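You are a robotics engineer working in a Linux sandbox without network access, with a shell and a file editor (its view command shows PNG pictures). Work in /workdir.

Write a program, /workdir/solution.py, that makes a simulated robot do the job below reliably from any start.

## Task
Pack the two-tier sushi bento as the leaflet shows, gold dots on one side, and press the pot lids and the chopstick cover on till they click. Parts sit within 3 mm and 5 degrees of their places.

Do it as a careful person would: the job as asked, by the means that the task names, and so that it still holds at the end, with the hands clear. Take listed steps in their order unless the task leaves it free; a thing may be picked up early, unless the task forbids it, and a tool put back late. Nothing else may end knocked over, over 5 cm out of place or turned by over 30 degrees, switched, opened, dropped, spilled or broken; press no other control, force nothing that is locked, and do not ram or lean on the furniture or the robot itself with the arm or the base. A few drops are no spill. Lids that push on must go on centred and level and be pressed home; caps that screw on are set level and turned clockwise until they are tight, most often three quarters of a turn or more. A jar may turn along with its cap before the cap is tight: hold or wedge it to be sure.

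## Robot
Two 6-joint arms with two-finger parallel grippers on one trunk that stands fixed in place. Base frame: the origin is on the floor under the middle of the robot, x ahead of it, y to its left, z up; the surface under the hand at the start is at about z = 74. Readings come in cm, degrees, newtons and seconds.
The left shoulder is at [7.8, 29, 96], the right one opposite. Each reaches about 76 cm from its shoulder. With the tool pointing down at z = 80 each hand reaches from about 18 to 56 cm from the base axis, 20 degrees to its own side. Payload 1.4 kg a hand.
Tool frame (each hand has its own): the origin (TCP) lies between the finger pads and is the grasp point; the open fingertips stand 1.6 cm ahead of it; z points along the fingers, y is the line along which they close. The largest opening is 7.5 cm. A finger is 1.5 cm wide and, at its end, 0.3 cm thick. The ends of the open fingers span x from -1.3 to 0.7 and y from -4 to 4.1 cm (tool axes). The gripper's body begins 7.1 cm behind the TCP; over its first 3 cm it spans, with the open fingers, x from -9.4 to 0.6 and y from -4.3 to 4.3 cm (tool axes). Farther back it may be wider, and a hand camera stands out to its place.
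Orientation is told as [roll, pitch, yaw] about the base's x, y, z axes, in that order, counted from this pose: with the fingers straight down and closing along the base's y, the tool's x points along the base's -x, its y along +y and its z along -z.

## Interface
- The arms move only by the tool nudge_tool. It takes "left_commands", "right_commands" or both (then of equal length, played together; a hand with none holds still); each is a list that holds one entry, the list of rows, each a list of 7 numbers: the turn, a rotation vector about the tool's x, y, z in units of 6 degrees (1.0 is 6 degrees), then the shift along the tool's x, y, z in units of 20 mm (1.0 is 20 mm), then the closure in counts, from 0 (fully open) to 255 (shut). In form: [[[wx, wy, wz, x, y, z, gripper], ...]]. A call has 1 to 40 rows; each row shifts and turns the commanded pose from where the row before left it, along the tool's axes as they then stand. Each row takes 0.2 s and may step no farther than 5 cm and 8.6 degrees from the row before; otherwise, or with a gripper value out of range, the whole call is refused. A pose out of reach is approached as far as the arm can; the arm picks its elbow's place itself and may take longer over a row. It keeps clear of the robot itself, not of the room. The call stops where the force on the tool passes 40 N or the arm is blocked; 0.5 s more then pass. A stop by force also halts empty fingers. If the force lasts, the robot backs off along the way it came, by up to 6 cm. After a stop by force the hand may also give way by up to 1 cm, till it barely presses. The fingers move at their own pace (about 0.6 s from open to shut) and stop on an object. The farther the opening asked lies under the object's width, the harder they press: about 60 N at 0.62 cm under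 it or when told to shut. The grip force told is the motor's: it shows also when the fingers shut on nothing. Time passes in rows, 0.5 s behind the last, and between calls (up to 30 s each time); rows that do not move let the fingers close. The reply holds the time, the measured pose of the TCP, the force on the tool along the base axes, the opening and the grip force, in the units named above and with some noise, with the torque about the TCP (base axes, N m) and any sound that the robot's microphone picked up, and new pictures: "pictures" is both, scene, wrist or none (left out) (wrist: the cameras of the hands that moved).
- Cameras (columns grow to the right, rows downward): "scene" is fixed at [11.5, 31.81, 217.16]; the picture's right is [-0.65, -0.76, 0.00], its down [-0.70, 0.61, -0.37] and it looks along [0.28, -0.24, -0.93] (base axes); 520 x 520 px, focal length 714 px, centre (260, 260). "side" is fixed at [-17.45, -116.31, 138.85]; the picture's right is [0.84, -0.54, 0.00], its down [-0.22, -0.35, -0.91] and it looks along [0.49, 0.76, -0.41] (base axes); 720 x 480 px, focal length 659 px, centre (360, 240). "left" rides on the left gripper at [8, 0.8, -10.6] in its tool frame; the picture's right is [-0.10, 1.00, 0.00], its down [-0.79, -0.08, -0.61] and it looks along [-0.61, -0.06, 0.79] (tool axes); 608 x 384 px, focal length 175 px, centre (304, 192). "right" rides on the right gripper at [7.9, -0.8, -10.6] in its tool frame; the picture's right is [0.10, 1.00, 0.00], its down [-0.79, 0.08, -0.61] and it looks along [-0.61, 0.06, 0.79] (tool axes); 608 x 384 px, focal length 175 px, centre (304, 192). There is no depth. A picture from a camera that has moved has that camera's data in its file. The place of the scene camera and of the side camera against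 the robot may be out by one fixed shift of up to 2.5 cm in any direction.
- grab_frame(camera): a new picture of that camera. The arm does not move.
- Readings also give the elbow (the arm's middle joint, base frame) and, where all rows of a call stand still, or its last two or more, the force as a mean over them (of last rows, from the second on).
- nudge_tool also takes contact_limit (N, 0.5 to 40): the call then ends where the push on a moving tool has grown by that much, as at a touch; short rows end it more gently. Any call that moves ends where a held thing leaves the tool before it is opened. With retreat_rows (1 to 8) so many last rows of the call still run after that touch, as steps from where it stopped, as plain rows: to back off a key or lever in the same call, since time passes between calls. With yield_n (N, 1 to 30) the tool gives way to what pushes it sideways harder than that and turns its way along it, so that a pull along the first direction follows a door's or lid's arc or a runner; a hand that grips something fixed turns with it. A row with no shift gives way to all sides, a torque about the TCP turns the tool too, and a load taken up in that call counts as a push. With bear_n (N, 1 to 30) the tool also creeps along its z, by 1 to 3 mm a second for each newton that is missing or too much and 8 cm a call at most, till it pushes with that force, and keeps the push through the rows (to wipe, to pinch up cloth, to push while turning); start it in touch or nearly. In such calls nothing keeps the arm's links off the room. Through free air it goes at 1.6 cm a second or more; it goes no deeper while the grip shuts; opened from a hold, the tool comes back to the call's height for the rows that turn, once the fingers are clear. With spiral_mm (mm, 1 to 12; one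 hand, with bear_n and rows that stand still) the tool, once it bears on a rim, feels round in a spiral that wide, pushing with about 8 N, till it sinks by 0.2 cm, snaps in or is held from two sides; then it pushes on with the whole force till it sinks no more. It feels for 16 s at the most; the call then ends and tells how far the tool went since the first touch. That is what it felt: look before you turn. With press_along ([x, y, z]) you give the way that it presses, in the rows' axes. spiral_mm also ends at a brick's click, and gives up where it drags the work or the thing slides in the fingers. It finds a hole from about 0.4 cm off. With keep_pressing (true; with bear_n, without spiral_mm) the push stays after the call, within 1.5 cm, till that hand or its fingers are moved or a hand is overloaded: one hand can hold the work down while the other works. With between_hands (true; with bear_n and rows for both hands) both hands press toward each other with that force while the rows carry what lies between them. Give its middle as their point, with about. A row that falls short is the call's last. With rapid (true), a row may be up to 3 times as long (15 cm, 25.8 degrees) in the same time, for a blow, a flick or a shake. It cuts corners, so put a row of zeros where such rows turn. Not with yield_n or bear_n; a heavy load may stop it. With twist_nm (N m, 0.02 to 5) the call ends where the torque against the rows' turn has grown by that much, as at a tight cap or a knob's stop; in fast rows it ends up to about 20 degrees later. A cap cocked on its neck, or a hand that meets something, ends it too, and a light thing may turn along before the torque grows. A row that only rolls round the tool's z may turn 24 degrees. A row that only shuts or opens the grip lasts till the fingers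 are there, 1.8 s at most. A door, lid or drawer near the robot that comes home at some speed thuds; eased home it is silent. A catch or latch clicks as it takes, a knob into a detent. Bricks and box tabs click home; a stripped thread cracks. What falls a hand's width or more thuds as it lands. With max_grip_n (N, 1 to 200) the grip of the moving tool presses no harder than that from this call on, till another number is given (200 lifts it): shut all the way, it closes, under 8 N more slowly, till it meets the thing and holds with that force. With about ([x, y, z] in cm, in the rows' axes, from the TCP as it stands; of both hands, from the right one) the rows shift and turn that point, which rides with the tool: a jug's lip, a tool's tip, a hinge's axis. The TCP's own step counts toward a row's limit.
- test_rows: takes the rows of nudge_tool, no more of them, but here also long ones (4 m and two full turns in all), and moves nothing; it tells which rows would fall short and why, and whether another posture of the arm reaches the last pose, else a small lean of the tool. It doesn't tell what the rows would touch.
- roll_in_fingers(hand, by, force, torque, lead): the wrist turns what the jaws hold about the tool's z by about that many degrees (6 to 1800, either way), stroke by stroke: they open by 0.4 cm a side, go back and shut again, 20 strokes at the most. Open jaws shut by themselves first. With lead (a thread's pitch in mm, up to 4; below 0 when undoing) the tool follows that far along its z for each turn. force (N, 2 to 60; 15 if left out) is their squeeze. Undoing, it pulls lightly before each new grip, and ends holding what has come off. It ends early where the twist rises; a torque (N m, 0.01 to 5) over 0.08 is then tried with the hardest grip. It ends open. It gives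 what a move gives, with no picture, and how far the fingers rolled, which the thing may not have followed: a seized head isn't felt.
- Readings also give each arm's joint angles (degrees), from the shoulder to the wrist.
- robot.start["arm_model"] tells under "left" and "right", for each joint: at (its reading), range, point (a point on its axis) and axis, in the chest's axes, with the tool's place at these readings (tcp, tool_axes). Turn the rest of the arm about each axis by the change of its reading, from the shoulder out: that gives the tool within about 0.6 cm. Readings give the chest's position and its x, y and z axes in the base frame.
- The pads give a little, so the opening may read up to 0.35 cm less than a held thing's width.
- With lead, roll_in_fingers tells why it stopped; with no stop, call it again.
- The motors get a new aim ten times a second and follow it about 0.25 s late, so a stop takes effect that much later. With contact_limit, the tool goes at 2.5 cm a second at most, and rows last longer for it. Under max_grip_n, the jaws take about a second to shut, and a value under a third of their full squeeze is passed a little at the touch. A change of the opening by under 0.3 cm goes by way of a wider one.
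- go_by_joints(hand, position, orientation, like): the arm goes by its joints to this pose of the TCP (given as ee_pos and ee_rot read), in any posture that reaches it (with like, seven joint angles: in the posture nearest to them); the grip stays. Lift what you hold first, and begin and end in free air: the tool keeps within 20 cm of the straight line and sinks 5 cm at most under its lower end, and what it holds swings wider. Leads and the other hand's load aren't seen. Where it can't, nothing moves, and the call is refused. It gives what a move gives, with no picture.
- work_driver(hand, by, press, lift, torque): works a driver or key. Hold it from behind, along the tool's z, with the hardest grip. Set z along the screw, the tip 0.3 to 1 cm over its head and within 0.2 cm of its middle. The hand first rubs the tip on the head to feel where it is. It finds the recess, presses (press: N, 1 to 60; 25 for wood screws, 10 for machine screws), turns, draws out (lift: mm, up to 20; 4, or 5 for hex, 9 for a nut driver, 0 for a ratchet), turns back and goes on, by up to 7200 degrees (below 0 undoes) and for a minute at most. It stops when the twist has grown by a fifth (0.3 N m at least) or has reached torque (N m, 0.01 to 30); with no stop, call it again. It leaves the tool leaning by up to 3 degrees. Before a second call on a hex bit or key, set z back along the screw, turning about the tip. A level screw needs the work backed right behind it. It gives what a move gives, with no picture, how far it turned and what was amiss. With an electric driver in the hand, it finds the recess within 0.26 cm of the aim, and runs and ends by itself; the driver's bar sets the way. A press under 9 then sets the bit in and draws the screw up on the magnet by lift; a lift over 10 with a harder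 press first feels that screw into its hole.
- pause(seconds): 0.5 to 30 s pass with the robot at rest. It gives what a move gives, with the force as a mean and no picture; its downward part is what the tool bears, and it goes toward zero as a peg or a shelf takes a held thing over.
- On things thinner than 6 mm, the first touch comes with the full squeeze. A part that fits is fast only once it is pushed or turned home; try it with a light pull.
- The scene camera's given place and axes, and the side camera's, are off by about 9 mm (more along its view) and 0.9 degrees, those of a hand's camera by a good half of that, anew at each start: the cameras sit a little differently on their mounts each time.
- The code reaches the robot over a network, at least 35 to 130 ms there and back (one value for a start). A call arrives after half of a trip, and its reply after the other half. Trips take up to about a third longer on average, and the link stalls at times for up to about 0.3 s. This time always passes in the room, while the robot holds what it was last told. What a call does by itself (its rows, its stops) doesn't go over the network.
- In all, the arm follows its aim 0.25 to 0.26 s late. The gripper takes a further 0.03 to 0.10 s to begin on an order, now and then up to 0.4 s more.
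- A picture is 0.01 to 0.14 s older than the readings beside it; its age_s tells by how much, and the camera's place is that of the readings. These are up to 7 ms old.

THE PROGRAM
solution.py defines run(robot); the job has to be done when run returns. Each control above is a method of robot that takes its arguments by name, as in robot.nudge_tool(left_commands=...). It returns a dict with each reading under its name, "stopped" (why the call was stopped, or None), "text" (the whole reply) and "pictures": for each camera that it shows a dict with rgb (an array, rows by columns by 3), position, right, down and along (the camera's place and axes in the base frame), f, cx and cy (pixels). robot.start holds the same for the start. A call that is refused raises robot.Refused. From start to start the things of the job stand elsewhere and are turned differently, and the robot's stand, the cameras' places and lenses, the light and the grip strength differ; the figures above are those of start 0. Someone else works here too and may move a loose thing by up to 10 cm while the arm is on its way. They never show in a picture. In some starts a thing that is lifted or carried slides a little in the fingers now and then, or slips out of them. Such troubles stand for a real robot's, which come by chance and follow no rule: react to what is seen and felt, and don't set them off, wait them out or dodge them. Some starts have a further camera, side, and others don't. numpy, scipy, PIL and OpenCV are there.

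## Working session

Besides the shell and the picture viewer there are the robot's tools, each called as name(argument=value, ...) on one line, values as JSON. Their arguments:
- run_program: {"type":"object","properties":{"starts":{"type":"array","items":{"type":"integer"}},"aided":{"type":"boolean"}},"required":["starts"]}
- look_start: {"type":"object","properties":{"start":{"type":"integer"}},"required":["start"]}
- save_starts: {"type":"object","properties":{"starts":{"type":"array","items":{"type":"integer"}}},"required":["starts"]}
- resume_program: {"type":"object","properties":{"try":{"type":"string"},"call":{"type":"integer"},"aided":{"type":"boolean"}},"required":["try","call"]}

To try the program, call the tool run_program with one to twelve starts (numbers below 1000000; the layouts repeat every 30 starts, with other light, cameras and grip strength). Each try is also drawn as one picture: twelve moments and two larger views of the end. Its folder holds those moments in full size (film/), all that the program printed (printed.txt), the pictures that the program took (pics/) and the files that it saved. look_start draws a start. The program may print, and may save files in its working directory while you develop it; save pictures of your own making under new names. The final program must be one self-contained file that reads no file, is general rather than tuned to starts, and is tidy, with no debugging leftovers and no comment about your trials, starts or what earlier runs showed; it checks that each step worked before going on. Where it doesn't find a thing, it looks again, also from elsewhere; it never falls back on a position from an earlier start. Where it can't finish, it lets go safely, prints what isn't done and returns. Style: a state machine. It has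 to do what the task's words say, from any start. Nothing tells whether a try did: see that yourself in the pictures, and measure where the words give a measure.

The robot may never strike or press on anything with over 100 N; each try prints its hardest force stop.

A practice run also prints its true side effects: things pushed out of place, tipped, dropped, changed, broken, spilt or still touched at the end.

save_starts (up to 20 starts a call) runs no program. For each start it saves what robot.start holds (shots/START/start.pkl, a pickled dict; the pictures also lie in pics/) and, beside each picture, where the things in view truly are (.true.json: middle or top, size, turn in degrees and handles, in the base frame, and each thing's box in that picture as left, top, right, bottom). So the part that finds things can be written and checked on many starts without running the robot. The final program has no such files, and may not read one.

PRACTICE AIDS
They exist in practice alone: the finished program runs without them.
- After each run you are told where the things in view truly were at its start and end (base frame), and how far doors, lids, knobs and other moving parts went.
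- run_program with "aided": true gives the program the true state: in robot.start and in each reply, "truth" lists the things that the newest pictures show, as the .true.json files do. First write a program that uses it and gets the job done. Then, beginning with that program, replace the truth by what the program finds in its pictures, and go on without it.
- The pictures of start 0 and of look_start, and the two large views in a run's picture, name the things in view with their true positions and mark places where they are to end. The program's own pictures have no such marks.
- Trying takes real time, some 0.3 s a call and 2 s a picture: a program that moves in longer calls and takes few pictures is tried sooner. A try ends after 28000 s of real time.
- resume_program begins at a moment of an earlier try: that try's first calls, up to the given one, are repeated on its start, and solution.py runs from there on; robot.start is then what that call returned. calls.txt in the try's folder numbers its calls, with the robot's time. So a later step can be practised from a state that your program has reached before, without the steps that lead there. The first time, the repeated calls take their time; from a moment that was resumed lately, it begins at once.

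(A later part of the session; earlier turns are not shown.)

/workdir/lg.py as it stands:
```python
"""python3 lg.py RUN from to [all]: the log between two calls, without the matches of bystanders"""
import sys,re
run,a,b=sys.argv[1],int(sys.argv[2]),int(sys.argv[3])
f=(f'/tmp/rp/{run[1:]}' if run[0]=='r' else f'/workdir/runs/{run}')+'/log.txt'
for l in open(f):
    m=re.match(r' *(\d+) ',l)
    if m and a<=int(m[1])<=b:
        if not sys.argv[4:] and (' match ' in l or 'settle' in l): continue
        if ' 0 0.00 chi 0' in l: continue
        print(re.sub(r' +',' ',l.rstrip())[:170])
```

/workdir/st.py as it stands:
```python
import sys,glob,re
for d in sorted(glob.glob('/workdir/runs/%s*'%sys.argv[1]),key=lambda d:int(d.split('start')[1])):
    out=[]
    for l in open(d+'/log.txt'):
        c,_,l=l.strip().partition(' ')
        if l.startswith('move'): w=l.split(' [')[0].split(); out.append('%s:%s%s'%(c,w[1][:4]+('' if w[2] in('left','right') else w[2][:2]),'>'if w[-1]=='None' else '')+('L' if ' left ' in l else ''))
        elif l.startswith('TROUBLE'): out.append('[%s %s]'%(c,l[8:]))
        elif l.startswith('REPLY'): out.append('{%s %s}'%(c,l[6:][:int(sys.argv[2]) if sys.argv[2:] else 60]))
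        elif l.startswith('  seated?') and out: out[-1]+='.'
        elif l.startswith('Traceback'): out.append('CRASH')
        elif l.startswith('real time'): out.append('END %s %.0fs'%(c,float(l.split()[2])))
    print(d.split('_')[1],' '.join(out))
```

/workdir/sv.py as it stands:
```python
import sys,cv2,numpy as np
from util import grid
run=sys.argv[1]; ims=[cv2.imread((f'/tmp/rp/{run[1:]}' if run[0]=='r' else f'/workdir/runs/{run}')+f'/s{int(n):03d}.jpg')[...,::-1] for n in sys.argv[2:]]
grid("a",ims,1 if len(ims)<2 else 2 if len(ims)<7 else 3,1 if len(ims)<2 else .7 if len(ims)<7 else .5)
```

```bash
cd /workdir && cat m/c_vision.py m/d_world.py
```

```text
# -------------------------------------------------------------------------------------- colours

# For each colour, in a picture balanced to white paper and to the table's brightness: the mean and
# the spread of log brightness, of log red over green and of log green over blue, and how common it is.
COLOURS = {
    'table': (4.65, 0.22, 0.23, 0.35, 0.05, 0.06, 30),
    'sheen': (4.88, 0.12, 0.10, 0.13, 0.04, 0.05, 3),
    'black': (3.60, 0.02, -0.01, 0.45, 0.05, 0.05, 5),
    'glare': (4.50, 0.0, -0.01, 0.35, 0.035, 0.035, 1),
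    'red': (4.70, 0.98, 0.12, 0.35, 0.20, 0.09, 4),
    'chilli': (4.80, 1.10, 0.32, 0.30, 0.10, 0.05, 1.5),
    'pink': (5.00, 0.52, 0.03, 0.25, 0.16, 0.05, 0.5),
    'green': (4.35, -0.27, 0.78, 0.35, 0.09, 0.17, 1),
    'nori': (3.78, -0.01, 0.18, 0.30, 0.08, 0.09, 0.5),
    'rice': (5.18, 0.10, 0.23, 0.16, 0.045, 0.06, 1),
    'cream': (5.25, 0.02, 0.11, 0.20, 0.04, 0.04, 1),
    'white': (5.22, 0.0, 0.0, 0.24, 0.025, 0.025, 5),
    'gold': (4.85, 0.27, 0.92, 0.35, 0.09, 0.22, 0.5),
    'bamboo': (5.15, 0.19, 0.33, 0.20, 0.045, 0.07, 1),
    'carrot': (5.28, 0.50, 0.70, 0.17, 0.12, 0.20, 0.3),
    'avocado': (5.13, -0.21, 0.72, 0.16, 0.08, 0.22, 0.3),
    'cabbage': (5.15, 0.95, -0.66, 0.18, 0.30, 0.24, 0.3),
}
TABLE_LEVEL, SHADES = 85.0, 64


def tones(rgb):
    logs = np.log(rgb + 10.0)
    return np.stack([logs.max(-1), logs[..., 0] - logs[..., 1], logs[..., 1] - logs[..., 2]], -1)


def colour_tables():
    """For each cell of a grid over the square roots of r, g and b: how likely each colour is, and how
    well the cell fits each colour if that may lie in shade."""
    levels = ((np.arange(SHADES) + 0.5) * 18 / SHADES) ** 2
    grid = tones(np.stack(np.meshgrid(levels, levels, levels, indexing='ij'), -1).reshape(-1, 3))
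    odds, fits = {}, {}
    for name, (*mean, light, red, blue, share) in COLOURS.items():
        sigma = np.array([light, red, blue])
        odds[name] = share / sigma.prod() * (1 + (((grid - mean) / sigma) ** 2).sum(1) / 8) ** -5.5
        shade = np.clip(grid[:, :1] - mean[0], -1.1, 0)
        shaded = tones(np.maximum(np.exp(mean[0] - np.array([0, mean[1], mean[1] + mean[2]])
                                         - max(0, -mean[1], -mean[1] - mean[2])) - 10, 0) * np.exp(1.1 * shade))
        fits[name] = np.exp(-(((grid - shaded) / (sigma + [0, 0.03, 0.03])) ** 2).sum(1) / 6).astype(np.float32)
    total = sum(odds.values()) + 0.5
    return {name: (value / total).astype(np.float32) for name, value in odds.items()}, fits


COLOUR_ODDS, COLOUR_FITS = colour_tables()


def colour_gain(pictures):
    """The gains that make a camera show white things grey and the table at its usual brightness."""
    pixels = np.vstack([cv2.blur(picture['rgb'], (3, 3))[::3, ::3].reshape(-1, 3) for picture in pictures])
    pixels = pixels[pixels.max(1) < 245].astype(np.float32)
    cast, bins = np.log((pixels[:, :2] + 1) / (pixels[:, 1:] + 1)), np.arange(-0.12, 0.2, 0.005)
    counts = np.histogram2d(*cast.T, bins, weights=pixels[:, 1] ** 4)[0]
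    red, blue = bins[list(np.unravel_index(cv2.GaussianBlur(counts, (0, 0), 2).argmax(), counts.shape))] + 0.0025
    gain = np.exp([-red, 0, blue])
    table = np.abs(tones(pixels * gain)[:, 1:] - COLOURS['table'][1:3]).max(1) < 0.06
    return (gain * TABLE_LEVEL / np.median(pixels[table & (pixels[:, 1] > 30), 1])).astype(np.float32)


def balanced(rgb, gain):
    """The picture with these gains; a channel that is overexposed is at least as bright as the others."""
    result = rgb.astype(np.float32) * gain
    return np.where(rgb > 248, result.max(2, keepdims=True), result)


def sample(image, pixels, outside=0.0):
    pixels = np.clip(pixels, -1000, 5000).astype(np.float32)
    return cv2.remap(image, pixels[..., 0], pixels[..., 1], cv2.INTER_LINEAR, borderValue=outside)


class View:
    """A picture. pose is where its camera was; clear is 1 where the gripper is not in the way."""

    def __init__(self, picture, gain, pose):
        self.rgb = cv2.GaussianBlur(balanced(picture['rgb'], gain), (0, 0), 0.5)
        self.focal = picture['f']
        self.centre = np.array([picture['cx'], picture['cy']]) - 0.5
        self.pose = pose
        self.clear = np.zeros(self.rgb.shape[:2], np.float32)
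        self.clear[2:-2, 2:-2] = 1
        shade = np.minimum(np.sqrt(self.rgb) * (SHADES / 18), SHADES - 1).astype(np.int32)
        self.cell = (shade[..., 0] * SHADES + shade[..., 1]) * SHADES + shade[..., 2]
        self.maps = {}

    def shows(self, colours):
        """How likely each pixel is to have one of the colours."""
        if colours not in self.maps:
            self.maps[colours] = sum(COLOUR_ODDS[name][self.cell] for name in colours)
            if colours == WOOD:
                self.maps[colours] *= self.stands_out()
        return self.maps[colours]

    def may_show(self, colours):
        """Like shows, but also for the colours in shade."""
        if ('shaded', colours) not in self.maps:
            fits = [0.6 * COLOUR_FITS[name][self.cell] for name in colours if name in COLOUR_FITS]
            self.maps['shaded', colours] = np.max(fits + [self.shows(colours)], 0)
        return self.maps['shaded', colours]

    def stands_out(self):
        """How much yellower and lighter than its surroundings a narrow thing is at each pixel."""
        light = np.log(np.clip(self.rgb @ np.float32([0.5, 1, -0.5]), 0, None) + 10)
        size = 27 if self.focal < 400 else 11
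        return np.clip(cv2.morphologyEx(light, cv2.MORPH_TOPHAT, np.ones((size, size), np.uint8)) * 5 - 0.5, 0, 1)

    def pixels(self, points):
        """The pixels of points given in the camera's frame."""
        return points[..., :2] / np.maximum(points[..., 2:], 1e-3) * self.focal + self.centre

    def project(self, points):
        return self.pixels(place(inverse(self.pose), points))

    def without(self, parts):
        """The view with these parts hidden."""
        view = copy.copy(self)
        view.clear = self.clear.copy()
        for part in parts:
            points = place(inverse(self.pose) @ part.world(), part.kind.body.corners)
            if points[:, 2].max() > 2:
                view.cover(np.c_[points[:, :2], np.maximum(points[:, 2], 1)], 0)
        return view

    def cover(self, points, grow):
        """Marks the hull of these points, given in the camera's frame, as hidden."""
        hull = cv2.convexHull(np.clip(self.pixels(points), -3000, 3000).round().astype(np.int32))
        cv2.fillConvexPoly(self.clear, hull, 0)
        cv2.polylines(self.clear, [hull], True, 0, 2 * grow + 1)


# ------------------------------------------------------------------------------ fitting outlines

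Fit = namedtuple('Fit', 'step information seen share')
EDGE_NOISE = 0.6


def outline_points(view, outline, relative):
    """Points along a silhouette, a few pixels apart, and for each the way along it, outside on its right."""
    eye = inverse(relative)[:3, 3]
    edges = outline.solid.silhouette(eye)
    height = edges[:, :, 2].mean(1)
    sight = eye - outline.solid.centre
    faces = outline.facing is None or sight @ outline.facing > 0.2 * norm(sight)
    edges = edges[(height >= outline.low) & (height <= outline.high) & faces]
    start, along = edges[:, 0], edges[:, 1] - edges[:, 0]
    across = np.cross(start - eye, along)
    spans = norm(across) / (norm(start - eye) * norm(start + along - eye)) * view.focal
    marks = np.r_[0, np.cumsum(spans)]
    at = np.arange(1.0, marks[-1], max(2.5, marks[-1] / 160))
    k = np.searchsorted(marks, at) - 1
    side = np.sign(((start - outline.solid.centre) * across).sum(1))
    return start[k] + along[k] * ((at - marks[k]) / spans[k])[:, None], along[k] * side[k, None]


def find_edges(view, colours, pixels, normals, reach):
    """Along each normal, how far off the colours end, and how sure that is. With no colours, any edge will do."""
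    offsets = np.arange(-reach - 2.5, reach + 2.6, 0.5)
    lines = pixels[:, None] + normals[:, None] * offsets[:, None]
    rgb = sample(view.rgb, lines)
    change = rgb[:, 7:-3] - rgb[:, 3:-7]
    if colours in (BLACK, RED):
        change -= 0.75 * change.mean(2, keepdims=True)
    slope, offsets = norm(change), offsets[5:-5]
    peak = slope >= cv2.dilate(slope, np.ones((1, 3), np.uint8))
    sure = peak * slope / (slope + 10)
    if colours:
        inside, outside = (cv2.blur(sample(image, lines), (3, 1)) for image in (view.may_show(colours), view.shows(colours)))
        sure *= np.clip(1.5 * inside[:, 1:-9], 0, 1) * (1 - 0.8 * outside[:, 9:-1])
    sure *= cv2.erode(sample(view.clear, lines), np.ones((1, 7), np.uint8))[:, 5:-5] > 0.99
    best = (sure * np.exp(-0.5 * (offsets / reach) ** 2)).argmax(1)
    rows = np.arange(len(best))
    weight = np.clip(slope - 0.6 * slope[rows, best, None], 0, None) + 1e-6
    weight *= np.abs(offsets - offsets[best, None]) <= 1.5
    return (weight * offsets).sum(1) / weight.sum(1), np.clip(3 * sure[rows, best] - 0.3, 0, 1)


def pixel_jacobian(view, relative, points, normals):
    """How far each point moves along its normal for a step of the part in its own axes."""
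    seen = place(relative, points)
    gradient = np.c_[normals, -(normals * seen[:, :2]).sum(1) / seen[:, 2]] * view.focal / seen[:, 2:]
    gradient = gradient @ relative[:3, :3]
    return np.c_[gradient, np.cross(points, gradient)]


def fit_outlines(view, contours, relative, prior, start, reaches):
    """Moves a part, from relative @ pose_of(start) in the camera's frame, till its outlines lie on the
    picture's edges. contours(pose) gives each visible outline with its points and directions;
    prior is the covariance of the step. The edges of one outline may share a small bias."""
    step, stiffness = start, np.linalg.inv(prior)
    for reach in reaches:
        pose, found = relative @ pose_of(step), []
        for outline, points, along in contours(pose):
            pixels = view.pixels(place(pose, points))
            keep = (place(pose, points)[:, 2] > 2) & (sample(view.clear, pixels[None])[0] > 0.99)
            if keep.sum() < 3:
                continue
            points, pixels = points[keep], pixels[keep]
            normals = np.cross(place(pose, points), along[keep] @ pose[:3, :3].T)[:, :2]
            normals /= norm(normals)[:, None]
            offset, sure = find_edges(view, outline.colours, pixels, normals, reach)
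            angle = np.arctan2(normals[:, 1], normals[:, 0])[:, None]
            bias = np.c_[np.cos(angle * [0, 1, 2]), np.sin(angle * [1, 2])] * outline.bias
            found.append((points, normals, pixels + normals * offset[:, None], sure, bias))
        if not found:
            return Fit(step, np.zeros((6, 6)), 0, 0.0)
        for scale in (reach / 2, reach / 3, reach / 4):
            pose = relative @ pose_of(step)
            information, pull, hits = np.zeros((6, 6)), np.zeros(6), []
            for points, normals, targets, sure, bias in found:
                miss = ((targets - view.pixels(place(pose, points))) * normals).sum(1)
                weight = sure / (1 + (miss / max(scale, 0.7)) ** 2) ** 2 / EDGE_NOISE ** 2
                columns = np.c_[pixel_jacobian(view, pose, points, normals), miss]
                shared = (bias.T * weight) @ columns
                sums = (columns.T * weight) @ columns - shared.T @ np.linalg.solve(
                    (bias.T * weight) @ bias + np.eye(5), shared)
                information += sums[:6, :6]
                pull += sums[:6, 6]
                hits.append(sure * (np.abs(miss) < 1 + bias[0, 0]))
            step = step_of(pose_of(step) @ pose_of(np.linalg.solve(information + stiffness, pull - stiffness @ step)))
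    hits = np.concatenate(hits)
    return Fit(step, information, len(hits), hits.mean())


# ------------------------------------------------------------------------------ searching the table

Hit = namedtuple('Hit', 'score x y yaw')


def ground_map(views, colours, heights, xs, ys):
    """For a grid over the table, how much each cell shows the colours at all these heights, and
    whether it was seen; the views count the more the finer they are."""
    total, weights = 0.0, 1e-9
    for view in views:
        member, weight = 1.0, 1.0
        for z in heights:
            origin = place(inverse(view.pose), np.array([[0, 0, z]]))[0].astype(np.float32)
            axes = view.pose[:3, :3].astype(np.float32)
            points = origin + xs[None, :, None] * axes[0] + ys[:, None, None] * axes[1]
            pixels = view.pixels(points)
            member = np.minimum(member, sample(view.shows(colours), pixels))
            weight = np.minimum(weight, sample(view.clear, pixels))
        weight = weight * view.focal ** 2 * (view.pose[2, 3] - z) / norm(points) ** 3
        total, weights = total + member * weight, weights + weight
    seen = np.minimum(weights / 8, 1)
    return (total / weights * seen).astype(np.float32), seen.astype(np.float32)


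def stencil(patch, yaw, cell, half):
    """A patch, turned, as a filter on the grid."""
    mask = np.zeros((2 * half + 1, 2 * half + 1), np.uint8).repeat(4, 0).repeat(4, 1)
    for polygon, value in ((patch.area, 255), (patch.hole, 0)):
        if polygon is not None:
            corners = (polygon @ turn('z', yaw)[:2, :2].T / cell + half) * 4 + 1.5
            cv2.fillPoly(mask, [(corners * 16).round().astype(np.int32)], value, shift=4)
    mask = cv2.resize(mask.astype(np.float32), None, fx=0.25, fy=0.25, interpolation=cv2.INTER_AREA)
    return mask / mask.sum()


def search(views, kind, floor, low, high, yaws=None, count=1):
    """The best places for a part that stands at this height with its middle between low and high."""
    size = max(norm(patch.area).max() for patch in kind.patches)
    cell = 0.45 if size > 10 else 0.22
    half = math.ceil(size / cell) + 1
    xs, ys = (np.arange(a - half * cell, b + (half + 1) * cell, cell, np.float32) for a, b in zip(low, high))
    maps = [ground_map(views, patch.colours, [floor + z for z in patch.heights], xs, ys) for patch in kind.patches]
    if yaws is None:
        yaws = np.arange(0, kind.period or 1, 50 / size)
    best, best_yaw = 0.0, 0.0
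    for yaw in yaws:
        score = 1.0
        for patch, (member, seen) in zip(kind.patches, maps):
            mask = stencil(patch, yaw, cell, half)
            member, seen = (cv2.matchTemplate(image, mask, cv2.TM_CCORR) for image in (member, seen))
            score = score * (member if patch.wanted else seen - member) / np.maximum(seen, 0.6)
        best, best_yaw = np.maximum(score, best), np.where(score > best, yaw, best_yaw)
    hits = []
    for _ in range(count):
        row, column = np.unravel_index(best.argmax(), best.shape)
        hits.append(Hit(float(best[row, column]), float(xs[column + half]), float(ys[row + half]), best_yaw[row, column]))
        taken = rounded(kind.plan, 1.0) @ turn('z', hits[-1].yaw)[:2, :2].T / cell + (column, row)
        cv2.fillPoly(best, [taken.round().astype(np.int32)], 0)
    return hits


# ------------------------------------------------------------------------------ the world model

def frame(node):
    return node.world() if node else np.eye(4)


class Node:
    """Something with an uncertain pose in the frame of its parent."""

    def __init__(self, model, parent, pose, sigma):
        self.model, self.parent, self.pose = model, parent, pose
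        self.span = model.add(self, sigma)

    def world(self):
        return frame(self.parent) @ self.pose

    def jacobian(self):
        """The step, in the world's axes, that each unknown of the model gives this node."""
        result = self.parent.jacobian() if self.parent else np.zeros((6, len(self.model.covariance)))
        result[:, self.span] += self.own_jacobian()
        return result

    def own_jacobian(self):
        return adjoint(self.world())

    def correct(self, change):
        self.pose = self.pose @ pose_of(change)

    def put(self, parent, pose, sigma):
        """Forgets what was known, and takes this pose in the world, fixed to this parent."""
        self.parent = parent
        self.pose = inverse(frame(parent)) @ pose
        self.model.forget(self.span, sigma)


class Part(Node):
    def __init__(self, model, kind, pose, sigma):
        super().__init__(model, None, pose, sigma)
        self.kind, self.facing = kind, 0.0
        model.parts.append(self)

    def __str__(self):
        return self.kind.name

    def base(self):
        """The lowest part of the stack that it belongs to."""
        return self.parent.base() if isinstance(self.parent, Part) else self

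    def family(self):
        """The part with all that rides on it."""
        return [self] + [each for part in self.model.parts if part.parent is self for each in part.family()]

    def spin(self, degrees):
        """Turns its own axes about their z."""
        self.pose = self.pose @ turn('z', degrees)
        change, covariance = adjoint(turn('z', -degrees)), self.model.covariance
        covariance[self.span] = change @ covariance[self.span]
        covariance[:, self.span] = covariance[:, self.span] @ change.T


class Tool(Node):
    """A hand's true pose. Its joints are off by a fixed amount, by sag and by their play, yet the
    fingertips are read nearly right in the middle of the arm's range."""

    OFFSET = [0.1, 1, 1, 3.5, 3, 5]
    SAG = [0.4, 0.4, 0.4, 0.4]
    PLAY = [0.3, 0.15, 0.15, 0.2, 0.2, 0.3]

    def __init__(self, model, foot):
        stand = Node(model, None, shift(*foot, SHOULDER_HEIGHT), spread(1.5, 0.7, 0.8, 1.2))
        super().__init__(model, stand, np.eye(4), self.OFFSET + self.SAG + self.PLAY)
        self.foot, self.errors = foot, np.zeros(self.span.stop - self.span.start)
        self.reading = self.angles = self.twists = None
        self.read(shift(foot[0] + 35, foot[1], TABLE + 6) @ DOWN)
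        model.absorb(self, None, Fit(np.zeros(6), np.diag([10.0] * 3 + [0.0] * 3), 0, 0))

    def mixing(self, q):
        """How the errors add up at the joints."""
        forearm, hand = np.sin(np.cumsum(q[1:4])[1:] * DEG)
        levers = [np.sin(q[1] * DEG) + forearm - 1.4, 2 * (forearm - 0.9), 2 * hand, 2 * np.sin(q[4] * DEG)]
        return np.c_[np.eye(6), np.eye(6)[:, 1:5] * levers, np.eye(6)]

    def read(self, pose):
        """Takes a new reading; the joints that have moved lie anywhere in their play again."""
        angles = backward(self.foot, pose)
        travel = np.full(6, 99.0) if self.angles is None else np.abs(angles - self.angles)
        kept = np.exp(-travel / 1.0 - travel.max() / 10)
        self.errors[-6:] *= kept
        self.model.fade(slice(self.span.stop - 6, self.span.stop), kept, self.PLAY)
        self.reading, self.angles = pose, angles
        self.correct(0.0)

    def correct(self, change):
        self.errors += change
        true, twists = forward((0, 0), self.angles + self.mixing(self.angles) @ self.errors)
        lower = shift(z=-SHOULDER_HEIGHT)
        self.pose = lower @ true @ inverse(forward(self.foot, self.angles)[0]) @ self.reading
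        self.twists = adjoint(lower) @ twists @ self.mixing(self.angles) * DEG

    def own_jacobian(self):
        return adjoint(self.parent.world()) @ self.twists

    def angles_for(self, poses):
        """About what the joints read with the tool truly at these poses."""
        return backward((0, 0), shift(z=SHOULDER_HEIGHT) @ inverse(self.parent.world()) @ poses) - self.errors[:6]

    def reading_for(self, pose):
        angles = self.angles_for(pose)
        return forward(self.foot, angles - self.mixing(angles)[:, 6:] @ self.errors[6:])[0]

    def pose_at(self, angles):
        true = forward((0, 0), angles + self.mixing(angles) @ self.errors)[0]
        return self.parent.world() @ shift(z=-SHOULDER_HEIGHT) @ true


class Model:
    """All nodes with their joint covariance: a Kalman filter over poses."""

    def __init__(self):
        self.nodes, self.parts = [], []
        self.covariance = np.zeros((0, 0))

    def add(self, node, sigma):
        span = slice(len(self.covariance), len(self.covariance) + len(sigma))
        self.covariance = np.pad(self.covariance, (0, len(sigma)))
        self.nodes.append(node)
        self.forget(span, sigma)
        return span

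    def fade(self, span, kept, sigma):
        self.covariance[span] *= kept[:, None]
        self.covariance[:, span] *= kept
        self.covariance[span, span] += np.diag((1 - kept ** 2) * np.square(sigma))

    def forget(self, span, sigma):
        self.fade(span, np.zeros(len(sigma)), sigma)

    def hand_over(self, node, parent):
        """Fixes a node to another parent, keeping what is known of its pose."""
        pose, jacobian, _ = self.relation(node, parent)
        self.covariance[node.span] = jacobian @ self.covariance
        self.covariance[:, node.span] = self.covariance @ jacobian.T
        node.parent, node.pose = parent, pose

    def loosen(self, node, sigma):
        self.covariance[node.span, node.span] += np.diag(np.square(sigma))

    def relation(self, node, other):
        """The node's pose in the other's frame, its jacobian in the node's axes and its covariance."""
        pose = node.world()
        jacobian = adjoint(inverse(pose)) @ (node.jacobian() - (other.jacobian() if other else 0))
        return inverse(frame(other)) @ pose, jacobian, jacobian @ self.covariance @ jacobian.T + 1e-9 * np.eye(6)

    def absorb(self, node, other, fit):
        """Corrects all nodes by a fit of this node in the other's frame."""
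        relative, jacobian, prior = self.relation(node, other)
        gain = self.covariance @ jacobian.T @ np.linalg.inv(prior)
        target = relative @ pose_of(fit.step)
        for _ in range(2):
            change = gain @ step_of(inverse(node.world()) @ frame(other) @ target)
            for each in self.nodes:
                if change[each.span].any():
                    each.correct(change[each.span])
        self.covariance -= gain @ (prior - np.linalg.inv(np.linalg.inv(prior) + fit.information)) @ gain.T
        self.covariance = (self.covariance + self.covariance.T) / 2

    def visible(self, part, eye, points, poses=None):
        """Which points of a part's outline can be told from the eye: no part is in front of them,
        and no large one of the same colours behind. poses holds parts that are taken to lie elsewhere."""
        free = np.ones(len(points), bool)
        middle, rays = points.mean(0), (points - eye) / norm(points - eye)[:, None]
        size, sight = norm(points - middle).max(), (middle - eye) / norm(middle - eye)
        for other in self.parts:
            pose = poses[other] if poses and other in poses else other.world()
            if other is part or norm(np.cross(pose[:3, 3] - eye, sight)) > size + other.kind.radius + other.kind.height:
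                continue
            alike = (part.kind.large and other.kind.large and other.parent is None and other.family() == [other]
                     and other.kind.patches[0].colours == part.kind.patches[0].colours)
            local = place(inverse(pose), np.vstack([eye, points + rays * (30 if alike else -0.4)]))
            for block in other.kind.blocks:
                free &= ~block.hides(local[0], local[1:], 0.12)
        return free

    def fit(self, view, camera, part, members, start, reaches):
        """Fits the outlines of some parts that move as one with this part."""
        relative, _, prior = self.relation(part, camera)
        view.pose = camera.world()
        inner = {each: inverse(part.world()) @ each.world() for each in members + part.family()}

        def contours(pose):
            poses = {each: view.pose @ pose @ inner[each] for each in inner}
            for member in members:
                for outline in member.kind.outlines:
                    points, along = outline_points(view, outline, pose @ inner[member])
                    if len(points) > 2:
                        free = self.visible(member, view.pose[:3, 3], place(poses[member], points), poses)
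                        if free.any():
                            yield outline, place(inner[member], points[free]), along[free] @ inner[member][:3, :3].T

        return fit_outlines(view, contours, relative, prior, start, reaches)

    def lay_flat(self, part, host, seat):
        """Takes it as known that a part rests level at the height of this seat."""
        step = step_of(inverse(part.world()) @ nearest_turn(0, frame(host) @ seat, part.world()))
        information = np.diag([0, 0, 0.03 ** -2, (0.5 * DEG) ** -2, (0.5 * DEG) ** -2, 0])
        prior = self.relation(part, host)[2]
        step = np.linalg.solve(np.linalg.inv(prior) + information, information @ step)
        self.absorb(part, host, Fit(step, information, 0, 0))


# ------------------------------------------------------------------------------------ the hands

def finger_edges(width):
    """Points on the edges of both fingers in the tool's frame, and the way along them."""
    points, along = [], []
    for side in (-1, 1):
        for line, sense in ((FINGER_BACK, -side), (FINGER_FACE, side)):
            line = (line + [0, width / 2, 0]) * [1, side, 1]
            for a, b in zip(line, line[1:]):
                count = max(3, int(norm(b - a) / 0.15))
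                points += [a + (b - a) * (k + 0.5) / count for k in range(count)]
                along += [(b - a) * sense] * count
    return np.array(points), np.array(along)


def hide_gripper(view, tool, width):
    """Marks the gripper in a hand camera's view; tool is the tool's pose in the camera's frame."""
    mirror = -np.sign(inverse(tool)[1, 3])
    for side in (-1, 1):
        finger = np.vstack([FINGER_BACK, FINGER_FACE, [[0.6, 2.6, -7], [-7, 0.4, -5.5], [-7, 2.6, -7]]])
        for piece in ([0, 1, 3, 4, 5], [1, 2, 5, 6, 7, 8, 9]):
            view.cover(place(tool, (finger[piece] + [0, width / 2, 0]) * [1, side, 1]), 2)
    view.cover(place(tool, np.array([[0.7, mirror * (y - width / 2), z] for y in (-2.6, 3.6) for z in (-5.6, -8)])), 2)
    view.cover(place(tool, np.array([[0.7, y, z] for y in (-4.6, 4.6) for z in (-6.9, -13)])), 2)


def fit_fingers(model, pictures, gain, camera, width):
    """Finds a hand camera's mount from the fingers, which stay sharp in the mean of its pictures."""
    view = View(dict(pictures[0], rgb=np.mean([picture['rgb'] for picture in pictures], 0)), gain, camera.world())
    light = np.log(cv2.GaussianBlur(view.rgb.mean(2), (0, 0), 1.2) + 15)
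    view.maps['finger',] = np.clip((cv2.dilate(light, np.ones((9, 9), np.uint8)) - light) * 5, 0, 1)
    relative, _, prior = model.relation(camera.parent, camera)
    points, along = finger_edges(width)
    seen = place(relative, points[::3])
    normals = np.cross(seen, along[::3] @ relative[:3, :3].T)[:, :2]
    normals *= 3 / norm(normals)[:, None]
    shifts = np.mgrid[-1.2:1.21:0.12, -1.2:1.21:0.12, -2.2:2.21:0.2].reshape(3, -1).T
    pixels = view.pixels(seen + shifts[:, None])
    contrast = np.clip(sample(light, pixels + normals) - sample(light, pixels - normals), -0.3, 0.3).mean(1)
    start = np.r_[shifts[contrast.argmax()] @ relative[:3, :3], 0, 0, 0]
    fit = fit_outlines(view, lambda pose: [(Outline(None, ('finger',)), points, along)], relative, prior, start, (4, 3, 2, 2))
    if fit.share > 0.5:
        model.absorb(camera.parent, camera, fit)
    return fit.share > 0.5
```

```bash
cd /workdir && cat dev.py x_last.py; ls runs | tail -8; python lg.py 020_start3 104 135 all | cut -c1-220
```

```text
# ---- development only
import pickle, time, os
np.set_printoptions(suppress=True, linewidth=220, precision=2)
DEV = dict(n=0, calls=0, file=None, replies=[], t0=time.time(), snap=True, truth={})
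def log(*a):
    if DEV['file'] is None: DEV['file'] = open('log.txt', 'w')
    print('%4d' % DEV['calls'], *a, file=DEV['file'], flush=True)
TNAME = {'black tier': 'black bento tier', 'red tier': 'red bento tier', 'divider': 'bento divider', 'lid': 'bento lid', 'chilli pot': 'chilli sauce pot', 'peanut pot': 'peanut sauce pot'}
def true_pose(p):
    c = [t for t in DEV['truth'] if t['name'] == TNAME.get(p.kind.name, p.kind.name)]
    if not c: return None
    m = place(p.world(), np.array([[0, 0, p.kind.height / 2]]))[0]
    t = min(c, key=lambda t: norm(np.array(t['centre']) - m))
    return t, m
def compare(space, wanted):
    if not DEV['truth']: return
    e = []
    for p in wanted:
        r = true_pose(p)
        if r: e.append((p, r[1] - r[0]['centre'], wrap(yaw_of(p.world()) - r[0]['yaw'], p.kind.period or 1e-6), lean_of(p.world()), r[0]['tilt']))
    for p, d, y, l, t in e: log('    TRUTH', p, d, 'yaw %.1f lean %.1f/%d' % (y, l, t), *(['rel', d - e[1][1]] if len(e) > 1 and p is e[0][0] else []))
def snap(space, view, camera, wanted, results):
    DEV['n'] += 1
    log('  snap', DEV['n'], [str(p) for p in wanted], results)
    compare(space, wanted)
    if not DEV['snap']: return
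    s = 2; model = space.model; view.pose = camera.world()
    im = cv2.resize((255 * (np.clip(view.rgb, 0, 255) / 255) ** .8).astype(np.uint8), None, fx=s, fy=s, interpolation=cv2.INTER_CUBIC)
    for p in model.parts:
        rel = inverse(view.pose) @ p.world()
        if view.focal < 400 and norm(rel[:3, 3]) > 45: continue
        for o in p.kind.outlines or [Outline(p.kind.blocks[0], ())]:
            P, A = outline_points(view, o, rel)
            if len(P) < 3: continue
            P = P[model.visible(p, view.pose[:3, 3], place(p.world(), P))]; X = place(rel, P)
            for u in np.clip((view.pixels(X[X[:, 2] > 2]) + .5) * s - .5, -9999, 9999): cv2.circle(im, (int(u[0] * 16), int(u[1] * 16)), 8, (0, 255, 255), -1, cv2.LINE_AA, 4)
    cv2.putText(im, '%d c%d %s %s' % (DEV['n'], DEV['calls'], [str(p) for p in wanted], results), (4, 24), 0, .8, (255, 255, 0), 2)
    cv2.imwrite('s%03d.jpg' % DEV['n'], im[..., ::-1], [cv2.IMWRITE_JPEG_QUALITY, 82])
class Recorder:
    def __init__(s, robot): s.robot = robot; s.Refused = robot.Refused; s.start = robot.start; s.keep('start', {}, robot.start)
    def keep(s, name, args, o):
        o['call'] = DEV['calls']
        for p in (o.get('pictures') or {}).values(): p['call'] = DEV['calls']
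        DEV['replies'].append((name, args, dict(o, pictures={c: dict(p, rgb=None) for c, p in (o.get('pictures') or {}).items()})))
        if o.get('truth'): DEV['truth'] = o['truth']['things'] if isinstance(o['truth'], dict) else o['truth']
        extra = [l for l in o['text'].split('\n') if l.split(':')[0] not in o and 'joints allow' not in l and 'pics/' not in l and 'picture' not in l[:30]] if name != 'start' else []
        odd = {k: v for k, v in o.items() if k not in s.start and k not in ('truth', 'taken', 'call', 'stops so far') and 'mean force' not in k and 'joints allow' not in k}
        if extra or o['stopped'] or odd: log('REPLY', o['stopped'], extra, odd)
    def __getattr__(s, name):
        def call(**args):
            DEV['calls'] += 1; o = getattr(s.robot, name)(**args); s.keep(name, args, o); return o
        return call
import sys, types, traceback, io
ALL_KINDS = {k.name: k for k in [BLACK_TIER, RED_TIER, LID, COVER, DIVIDER, CHOPSTICK, LEAFLET, ROLL, BALL, CHILLI_POT, PEANUT_POT, POT_LID, *MAKI.values()]}
class Keeper(pickle.Pickler):
    def persistent_id(s, o):
        if isinstance(o, Kind): return 'K' + o.name
        if isinstance(o, Recorder): return 'R'
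        if isinstance(o, type) and globals().get(o.__name__) is o and o.__module__ == Part.__module__: return 'C' + o.__name__
class Loader(pickle.Unpickler):
    def persistent_load(s, i): return ALL_KINDS[i[1:]] if i[0] == 'K' else DEV['robot'] if i == 'R' else globals()[i[1:]]
View.__getstate__ = lambda s: dict(s.__dict__, maps={})
Workspace.__getstate__ = lambda s: dict(s.__dict__, recent=[], scene=None)
Arm.__getstate__ = lambda s: dict(s.__dict__, reply=dict(s.reply, pictures=None))
def checkpoint(job, state):
    log('STATE', state.name, len(job.placed), job.part, 'real %.0f' % (time.time() - DEV['t0']))
    if state.name != 'SURVEY':
        with open('k%04d_%s.pkl' % (DEV['calls'], state.name), 'wb') as f: Keeper(f).dump((job, state.name, DEV['calls']))
    return hook(job, state) if 'hook' in globals() else state
DEV['events'] = []; DEV['parts'] = []
def coded(o):
    if isinstance(o, Part): return ('P', [n for n in o.model.nodes if isinstance(n, Part)].index(o))
    if isinstance(o, Arm): return ('A', o.side)
    if isinstance(o, Kind): return ('K', o.name)
    if isinstance(o, (Hit, Grasp)): return (type(o).__name__, tuple(o))
    if isinstance(o, dict): return ('pic' if 'rgb' in o else 'reply', o['call'])
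    if isinstance(o, (list, tuple)): return ('L', [coded(x) for x in o])
    return ('V', o)
def recorded(name):
    f = getattr(Workspace, name)
    def g(s, *a):
        DEV['events'].append((DEV['calls'], name, [coded(x) for x in a])); return f(s, *a)
    setattr(Workspace, name, g)
for name in ('observe', 'learn', 'add', 'register', 'lose', 'take_hold', 'let_go', 'drop'): recorded(name)
_run = run
def run(robot):
    DEV['robot'] = rec = Recorder(robot)
    try:
        if 'RESUME' in globals():
            job, name, DEV['calls'] = Loader(open(RESUME, 'rb')).load()
            job.space.scene = View(dict(rgb=np.zeros((520, 520, 3)), f=700, cx=260, cy=260), 1, np.eye(4))
            job.run(State[name])
        else: _run(rec)
    except Exception:
        log(traceback.format_exc()); print('CRASH', traceback.format_exc()[-200:])
    finally:
        log('real time', time.time() - DEV['t0'], 'cpu', time.process_time())
        if DEV['snap'] is True: pickle.dump(DEV['replies'], open('replies.pkl', 'wb')); pickle.dump(DEV['events'], open('events.pkl', 'wb'))


def hook(job, state):
    if state.name == 'CHOOSE' and not any(job.placed):
        for i in list(range(8)) + list(range(9, 16)): job.placed[i] = True
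    return state
017_start6
018_start10
018_start3
019_start3
020_start12
020_start17
020_start27
020_start3
 104 descend 1.59 aside 0.04 lead 0.31 [-0.4, -0.2, 0.1]
 105 descend 0.96 aside 0.07 lead 0.28 [0.4, -0.1, 1.0]
 106 descend 0.46 aside 0.11 lead 0.38 [0.2, 0.0, 0.4]
 107 descend -0.04 aside 0.03 lead 0.33 [0.0, 0.2, 1.4]
 107 STATE GRASP 20 lid real 203
 108 match lid 77 0.82 chi 3 blur 2.7 [-0.35 0.04 0.01 -0.1 0.23 -0.2 ]
 108 snap 34 ['lid'] [True]
 108 TRUTH lid [ 0.07 -0.2 0.05] yaw 0.6 lean 0.1/0
 108 settle [ 0.32 0.05 0.05 0.01 0.32 -0.2 ] [-0.11 0.06 -0.33]
 109 settle [ 0.12 -0.04 0.07 0.16 -0. 0.04] [-0.08 -0.09 -0.25]
 110 settle [-0.01 -0.11 0.05 0.06 -0.02 0.08] [ 0.01 -0.1 -0.2 ]
 111 settle [-0.02 -0.07 0.03 0.06 -0.13 0.01] [ 0.06 -0.08 -0.16]
 112 width 3.96 4.0 41.9 [-0.03 -0.05 0.06 -0.04 -0.04 0.02]
 115 match lid 77 0.88 chi 1 blur 2.4 [ 0.15 -0.04 -0.02 0.23 0.03 -0.04]
 115 snap 35 ['lid'] [True]
 115 TRUTH lid [ 0.11 -0.39 0.05] yaw 0.5 lean 0.2/0
 115 in hand [-0.11 -0.06 -0.02 -0.22 0.06 0.06]
 115 STATE CARRY 20 lid real 211
 116 route 0.3 0 7
 117 swing right 33 [20.9 47.89 37.61 91.76 5.69 59.69] lead [-0.07 -0.09 0.12]
 117 STATE SET_DOWN 20 lid real 217
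 118 match lid 79 0.90 chi 1 blur 1.3 [ 0.05 0.03 0.01 -0.42 0.09 -0.03]
 118 match chopstick cover 34 1.00 chi 0 blur 1.9 [-0.02 -0.01 0. -0.01 0.02 0.01]
 118 snap 36 ['lid', 'red tier'] [True, None]
 118 TRUTH lid [0.19 0.57 0.26] yaw 0.5 lean 0.7/1 rel [0.2 0.58 0.26]
 118 TRUTH red tier [-0.01 -0.01 0. ] yaw -0.0 lean 0.1/0
 118 align 1.10: 0.19 6.81 0.9
 119 descend 6.21 aside 0.25 lead -0.17 [-2.5, -1.6, -1.7]
 120 descend 5.62 aside 0.01 lead -0.16 [0.9, -0.2, -1.2]
 121 descend 4.87 aside 0.02 lead -0.31 [0.6, -0.6, -0.9]
 122 descend 4.09 aside 0.02 lead -0.49 [0.2, 0.4, -1.7]
 123 descend 3.57 aside 0.04 lead -0.41 [2.4, 0.8, -1.6]
 124 descend 2.95 aside 0.04 lead -0.55 [1.0, 1.3, -1.2]
 125 match lid 79 0.87 chi 0 blur 1.2 [ 0.01 -0.01 -0.02 -0.05 -0.18 0.08]
 125 match chopstick cover 43 1.00 chi 0 blur 2.0 [-0.05 -0.06 0.04 -0.07 -0.01 -0.08]
 125 match chopstick 74 0.76 chi 2 blur 6.3 [ 1.31 -0.32 0.01 0. -0.12 -1.36]
 125 match chopstick 44 0.18 chi 1 blur 6.8 [ 0.09 0.34 0.01 0.02 0.31 -3.1 ]
 125 snap 37 ['lid', 'red tier'] [True, None]
 125 TRUTH lid [0.08 0.55 0.27] yaw 0.1 lean 0.1/0 rel [0.11 0.64 0.27]
 125 TRUTH red tier [-0.03 -0.09 0. ] yaw 0.0 lean 0.1/0
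 125 align 1.10: 0.10 2.92 0.1
 126 descend 2.53 aside 0.01 lead -0.35 [0.4, 0.4, -0.9]
 127 descend 2.10 aside 0.03 lead -0.19 [-0.7, -0.7, -1.4]
 128 descend 1.54 aside 0.04 lead -0.15 [2.2, 0.9, -1.1]
 129 descend 1.28 aside 0.16 lead 0.03 [0.2, 0.3, -0.3]
 130 descend 1.00 aside 0.06 lead -0.08 [-0.6, 0.0, -0.5]
 130 settle [ 0.07 -0.01 0.1 0.06 0.04 -0.13] [ 0.04 -0.12 0.08]
 131 settle [ 0.06 0.03 0.11 -0.02 0.03 0.07] [ 0.07 -0.07 0.19]
 132 match lid 78 0.90 chi 1 blur 1.2 [ 0.02 0. 0.05 -0.34 0.36 0.17]
 132 match chopstick cover 47 1.00 chi 0 blur 2.0 [ 0.07 0.04 -0.01 0.03 -0.04 0.02]
 132 match chopstick 79 0.73 chi 0 blur 1.4 [ 0.07 0. 0.03 -0.04 0.28 -0.21]
 132 match chopstick 83 0.57 chi 0 blur 7.2 [ 0.39 -0.11 -0. -0.05 -0.26 1.54]
 132 snap 38 ['lid', 'red tier'] [True, None]
 132 TRUTH lid [0.15 0.54 0.29] yaw 1.1 lean 0.6/0 rel [0.18 0.62 0.29]
 132 TRUTH red tier [-0.03 -0.09 0. ] yaw 0.0 lean 0.1/0
 132 align 1.10: 0.09 1.04 0.6
 132 settle [ 0.08 0.03 0.09 0.34 0.43 -0.11] [ 0.07 -0.07 0.19]
 133 settle [-0.01 0.02 0.08 -0.05 0.3 -0.01] [ 0.09 -0.09 0.28]
 134 descend 0.89 aside 0.04 lead -0.11 [-0.2, -0.4, -1.3]
 135 descend 0.76 aside 0.09 lead 0.06 [3.3, 1.2, 0.1]
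```

```bash
cd /workdir && python sv.py 020_start3 33 34 35 36 37 38
```

```text
(no output)
```

View /workdir/v/a.png

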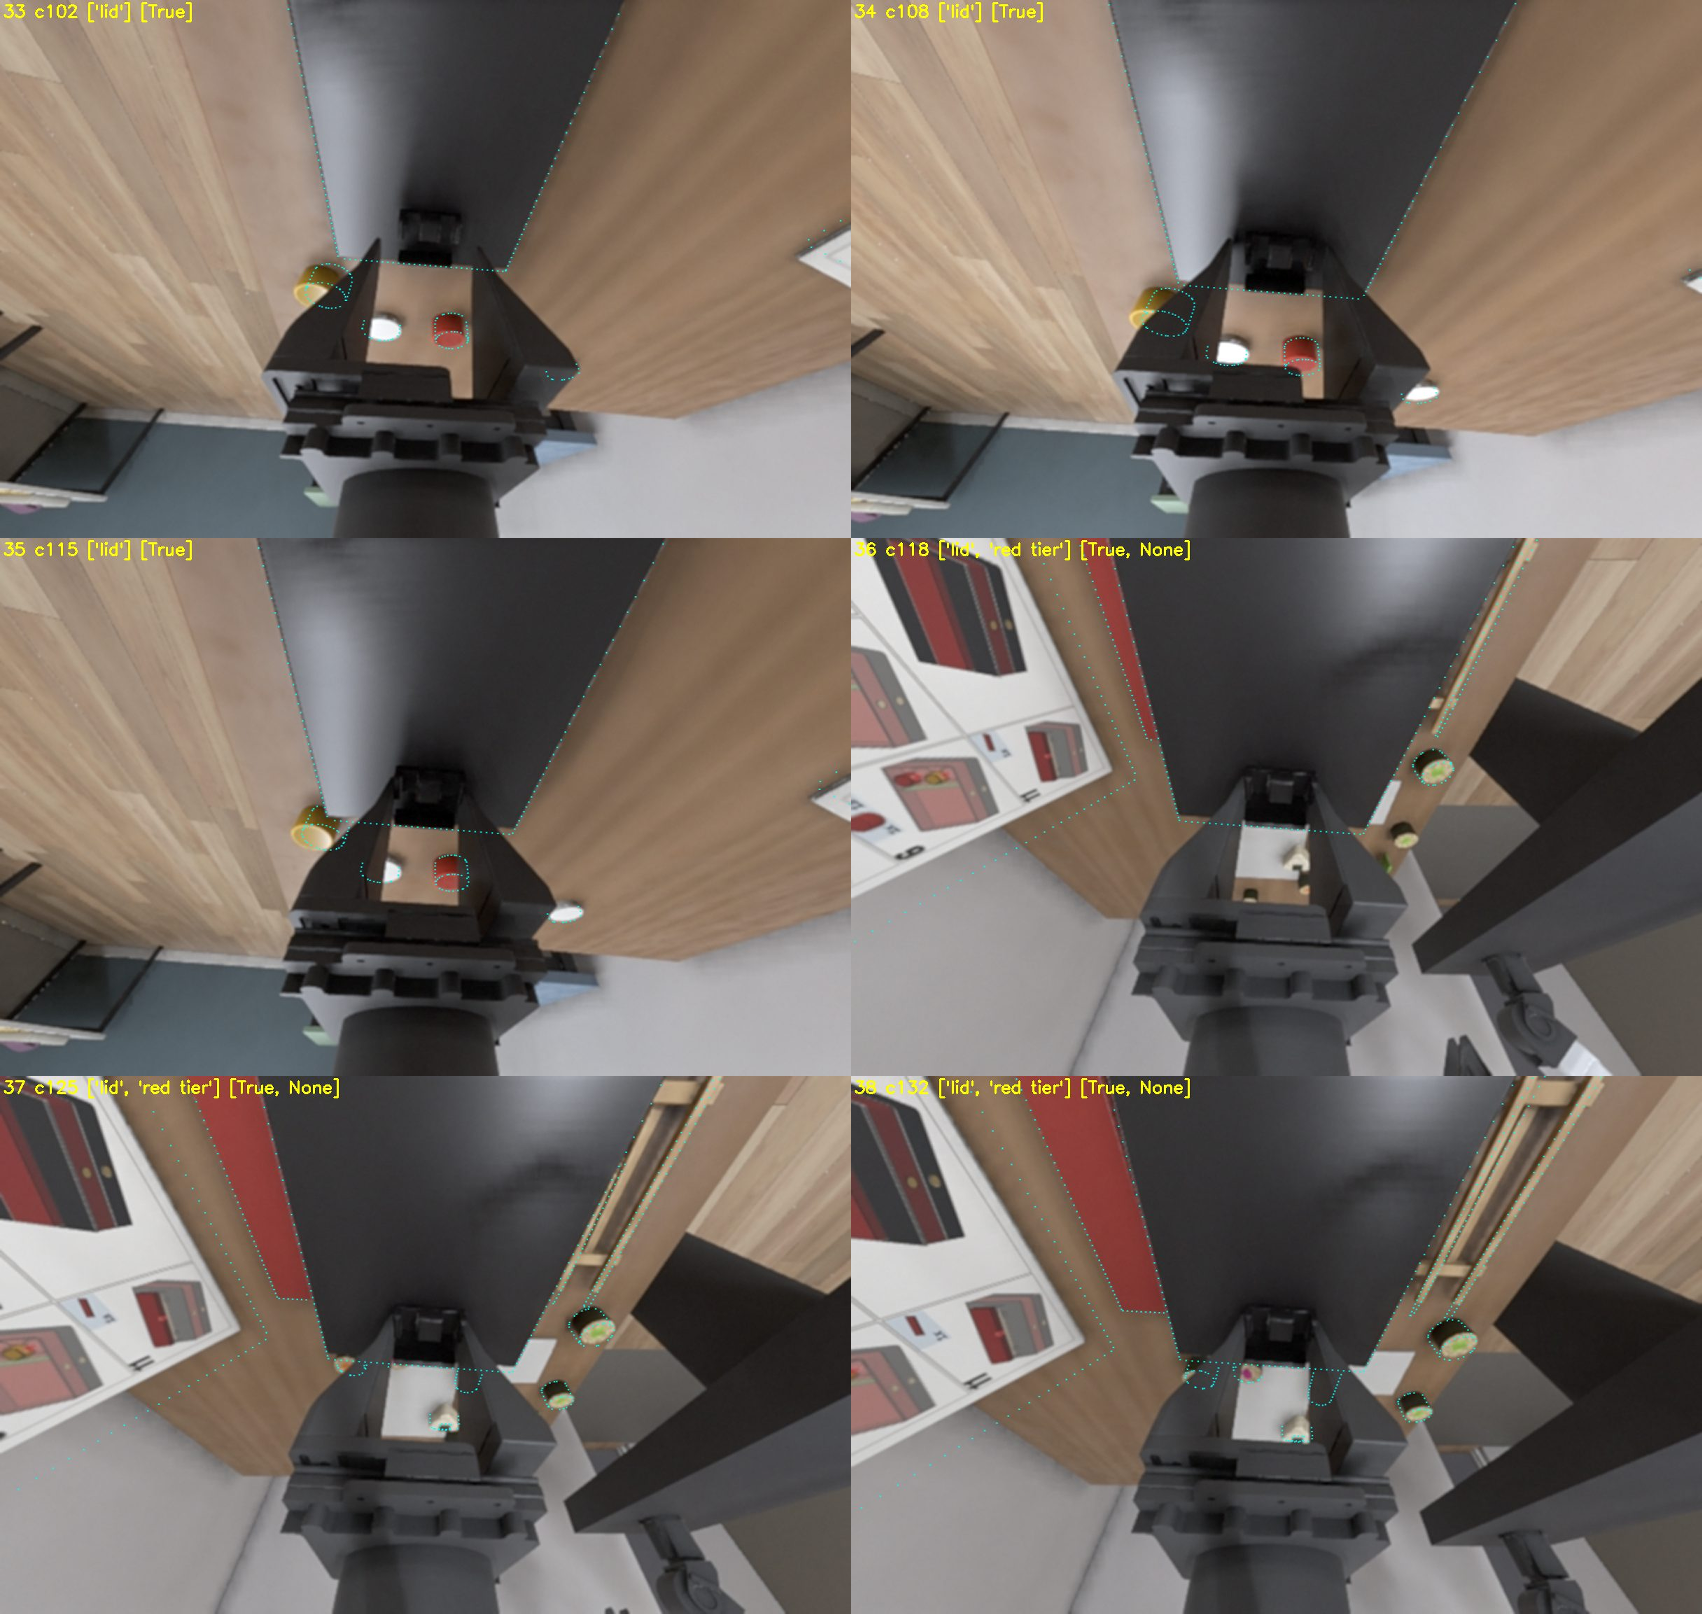

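```bash
cd /workdir && grep -n "STATE\|TROUBLE\|REPLY" runs/020_start3/log.txt | cut -c1-200 | sed -n 18,70p; python st.py 020 | cut -c1-600
```

```text
373: 115 STATE CARRY 20 lid real 211
376: 117 STATE SET_DOWN 20 lid real 217
825: 306 TROUBLE the lid does not go in
826: 306 STATE RECOVER 20 lid real 412
828: 308 REPLY None [] {'the right upper arm leant on something, up to 7 N': ''}
830: 309 REPLY None [] {'the right upper arm leant on something, up to 6 N': ''}
831: 309 TROUBLE the right hand is held back
832: 309 STATE RECOVER 20 lid real 421
834: 310 REPLY None [] {'the right upper arm leant on something, up to 6 N': ''}
836: 311 REPLY None [] {'the right upper arm leant on something, up to 6 N': ''}
837: 311 TROUBLE the right hand is held back
838: 311 STATE RECOVER 20 lid real 424
839: 311 STATE PUT_BACK 20 lid real 424
852: 326 STATE LOCATE 20 lid real 440
863: 328 TROUBLE the lid is not where it was
864: 328 STATE RECOVER 20 lid real 443
872: 331 STATE CHOOSE 20 lid real 448
873: 331 STATE LOCATE 20 lid real 448
875: 332 REPLY None [] {'the left forearm leant on something, up to 14 N': ''}
877: 333 REPLY None [] {'the left forearm leant on something, up to 13 N': ''}
878: 333 TROUBLE the left hand is held back
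879: 333 STATE RECOVER 20 lid real 451
888: 335 STATE CHOOSE 20 lid real 455
889: 335 STATE LOCATE 20 lid real 455
891: 336 REPLY None [] {'the left forearm leant on something, up to 15 N': ''}
893: 337 REPLY None [] {'the left forearm leant on something, up to 14 N': ''}
894: 337 TROUBLE the left hand is held back
895: 337 STATE RECOVER 20 lid real 459
904: 339 STATE CHOOSE 20 lid real 463
905: 339 STATE LOCATE 20 lid real 463
907: 340 REPLY None [] {'the left forearm leant on something, up to 12 N': ''}
909: 341 REPLY None [] {'the left forearm leant on something, up to 11 N': ''}
910: 341 TROUBLE the left hand is held back
911: 341 STATE RECOVER 20 lid real 467
920: 343 STATE CHOOSE 20 lid real 471
921: 343 STATE LOCATE 20 lid real 471
923: 344 REPLY None [] {'the left forearm leant on something, up to 12 N': ''}
925: 345 REPLY None [] {'the left forearm leant on something, up to 11 N': ''}
926: 345 TROUBLE the left hand is held back
927: 345 STATE RECOVER 20 lid real 474
936: 347 STATE CHOOSE 20 lid real 479
937: 347 STATE LOCATE 20 lid real 479
939: 348 REPLY stopped in row 31 (left hand): the arm was blocked (forearm on something outside); the commanded pose is now the measured one [] {'the left forearm leant on something, up to 12 N': '', 
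940: 348 TROUBLE the left arm stopped: stopped in row 31 (left hand): the arm was blocked (forearm on something outside); the commanded pose is now the measured one
941: 348 STATE FINISH 20 lid real 481
start3 42:redti. 95:lid.......... [306 the lid does not go in] {308 None [] {'the right upper arm leant on something, up to 7 N'} {309 None [] {'the right upper arm leant on something, up to 6 N'} [309 the right hand is held back] {310 None [] {'the right upper arm leant on something, up to 6 N'} {311 None [] {'the right upper arm leant on something, up to 6 N'} [311 the right hand is held back] [328 the lid is not where it was] {332 None [] {'the left forearm leant on something, up to 14 N': } {333 None [] {'the left forearm leant on something, up to 13 N': } [333 the left hand is held back] 
start12 46:redti. 107:lid.......... [328 the lid does not go in] {329 None [] {'the right upper arm leant on something, up to 6 N'} {330 None [] {'the right upper arm leant on something, up to 5 N'} [330 the right hand is held back] {331 None [] {'the right upper arm leant on something, up to 5 N'} {332 None [] {'the right upper arm leant on something, up to 5 N'} [332 the right hand is held back] [353 the lid is not where it was] 359:lid.......... [593 the lid does not go in] {594 None [] {'the right upper arm leant on something, up to 7 N'} {595 None [] {'the right upper arm leant on somethi
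start17 45:redti [71 the right hand is held back] [80 the right hand is held back] [88 the right hand is held back] 109:redti......... 364:lid.......... [603 the lid does not go in] {605 None [] {'the right upper arm leant on something, up to 8 N'} {606 None [] {'the right upper arm leant on something, up to 6 N'} [606 the right hand is held back] {607 None [] {'the right upper arm leant on something, up to 7 N'} {608 None [] {'the right upper arm leant on something, up to 6 N'} [608 the right hand is held back] [629 the lid is not where it was] 635:lid.......... [887 the lid does not go in] {
start27 46:redti. 106:lid.......... [332 the lid does not go in] {333 None [] {'the right upper arm leant on something, up to 7 N'} {334 None [] {'the right upper arm leant on something, up to 6 N'} [334 the right hand is held back] {335 None [] {'the right upper arm leant on something, up to 6 N'} {336 None [] {'the right upper arm leant on something, up to 5 N'} [336 the right hand is held back] [355 the lid is not where it was] 361:lid.......... [571 the lid does not go in] {572 None [] {'the right upper arm leant on something, up to 6 N'} {573 None [] {'the right upper arm leant on somethi
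```

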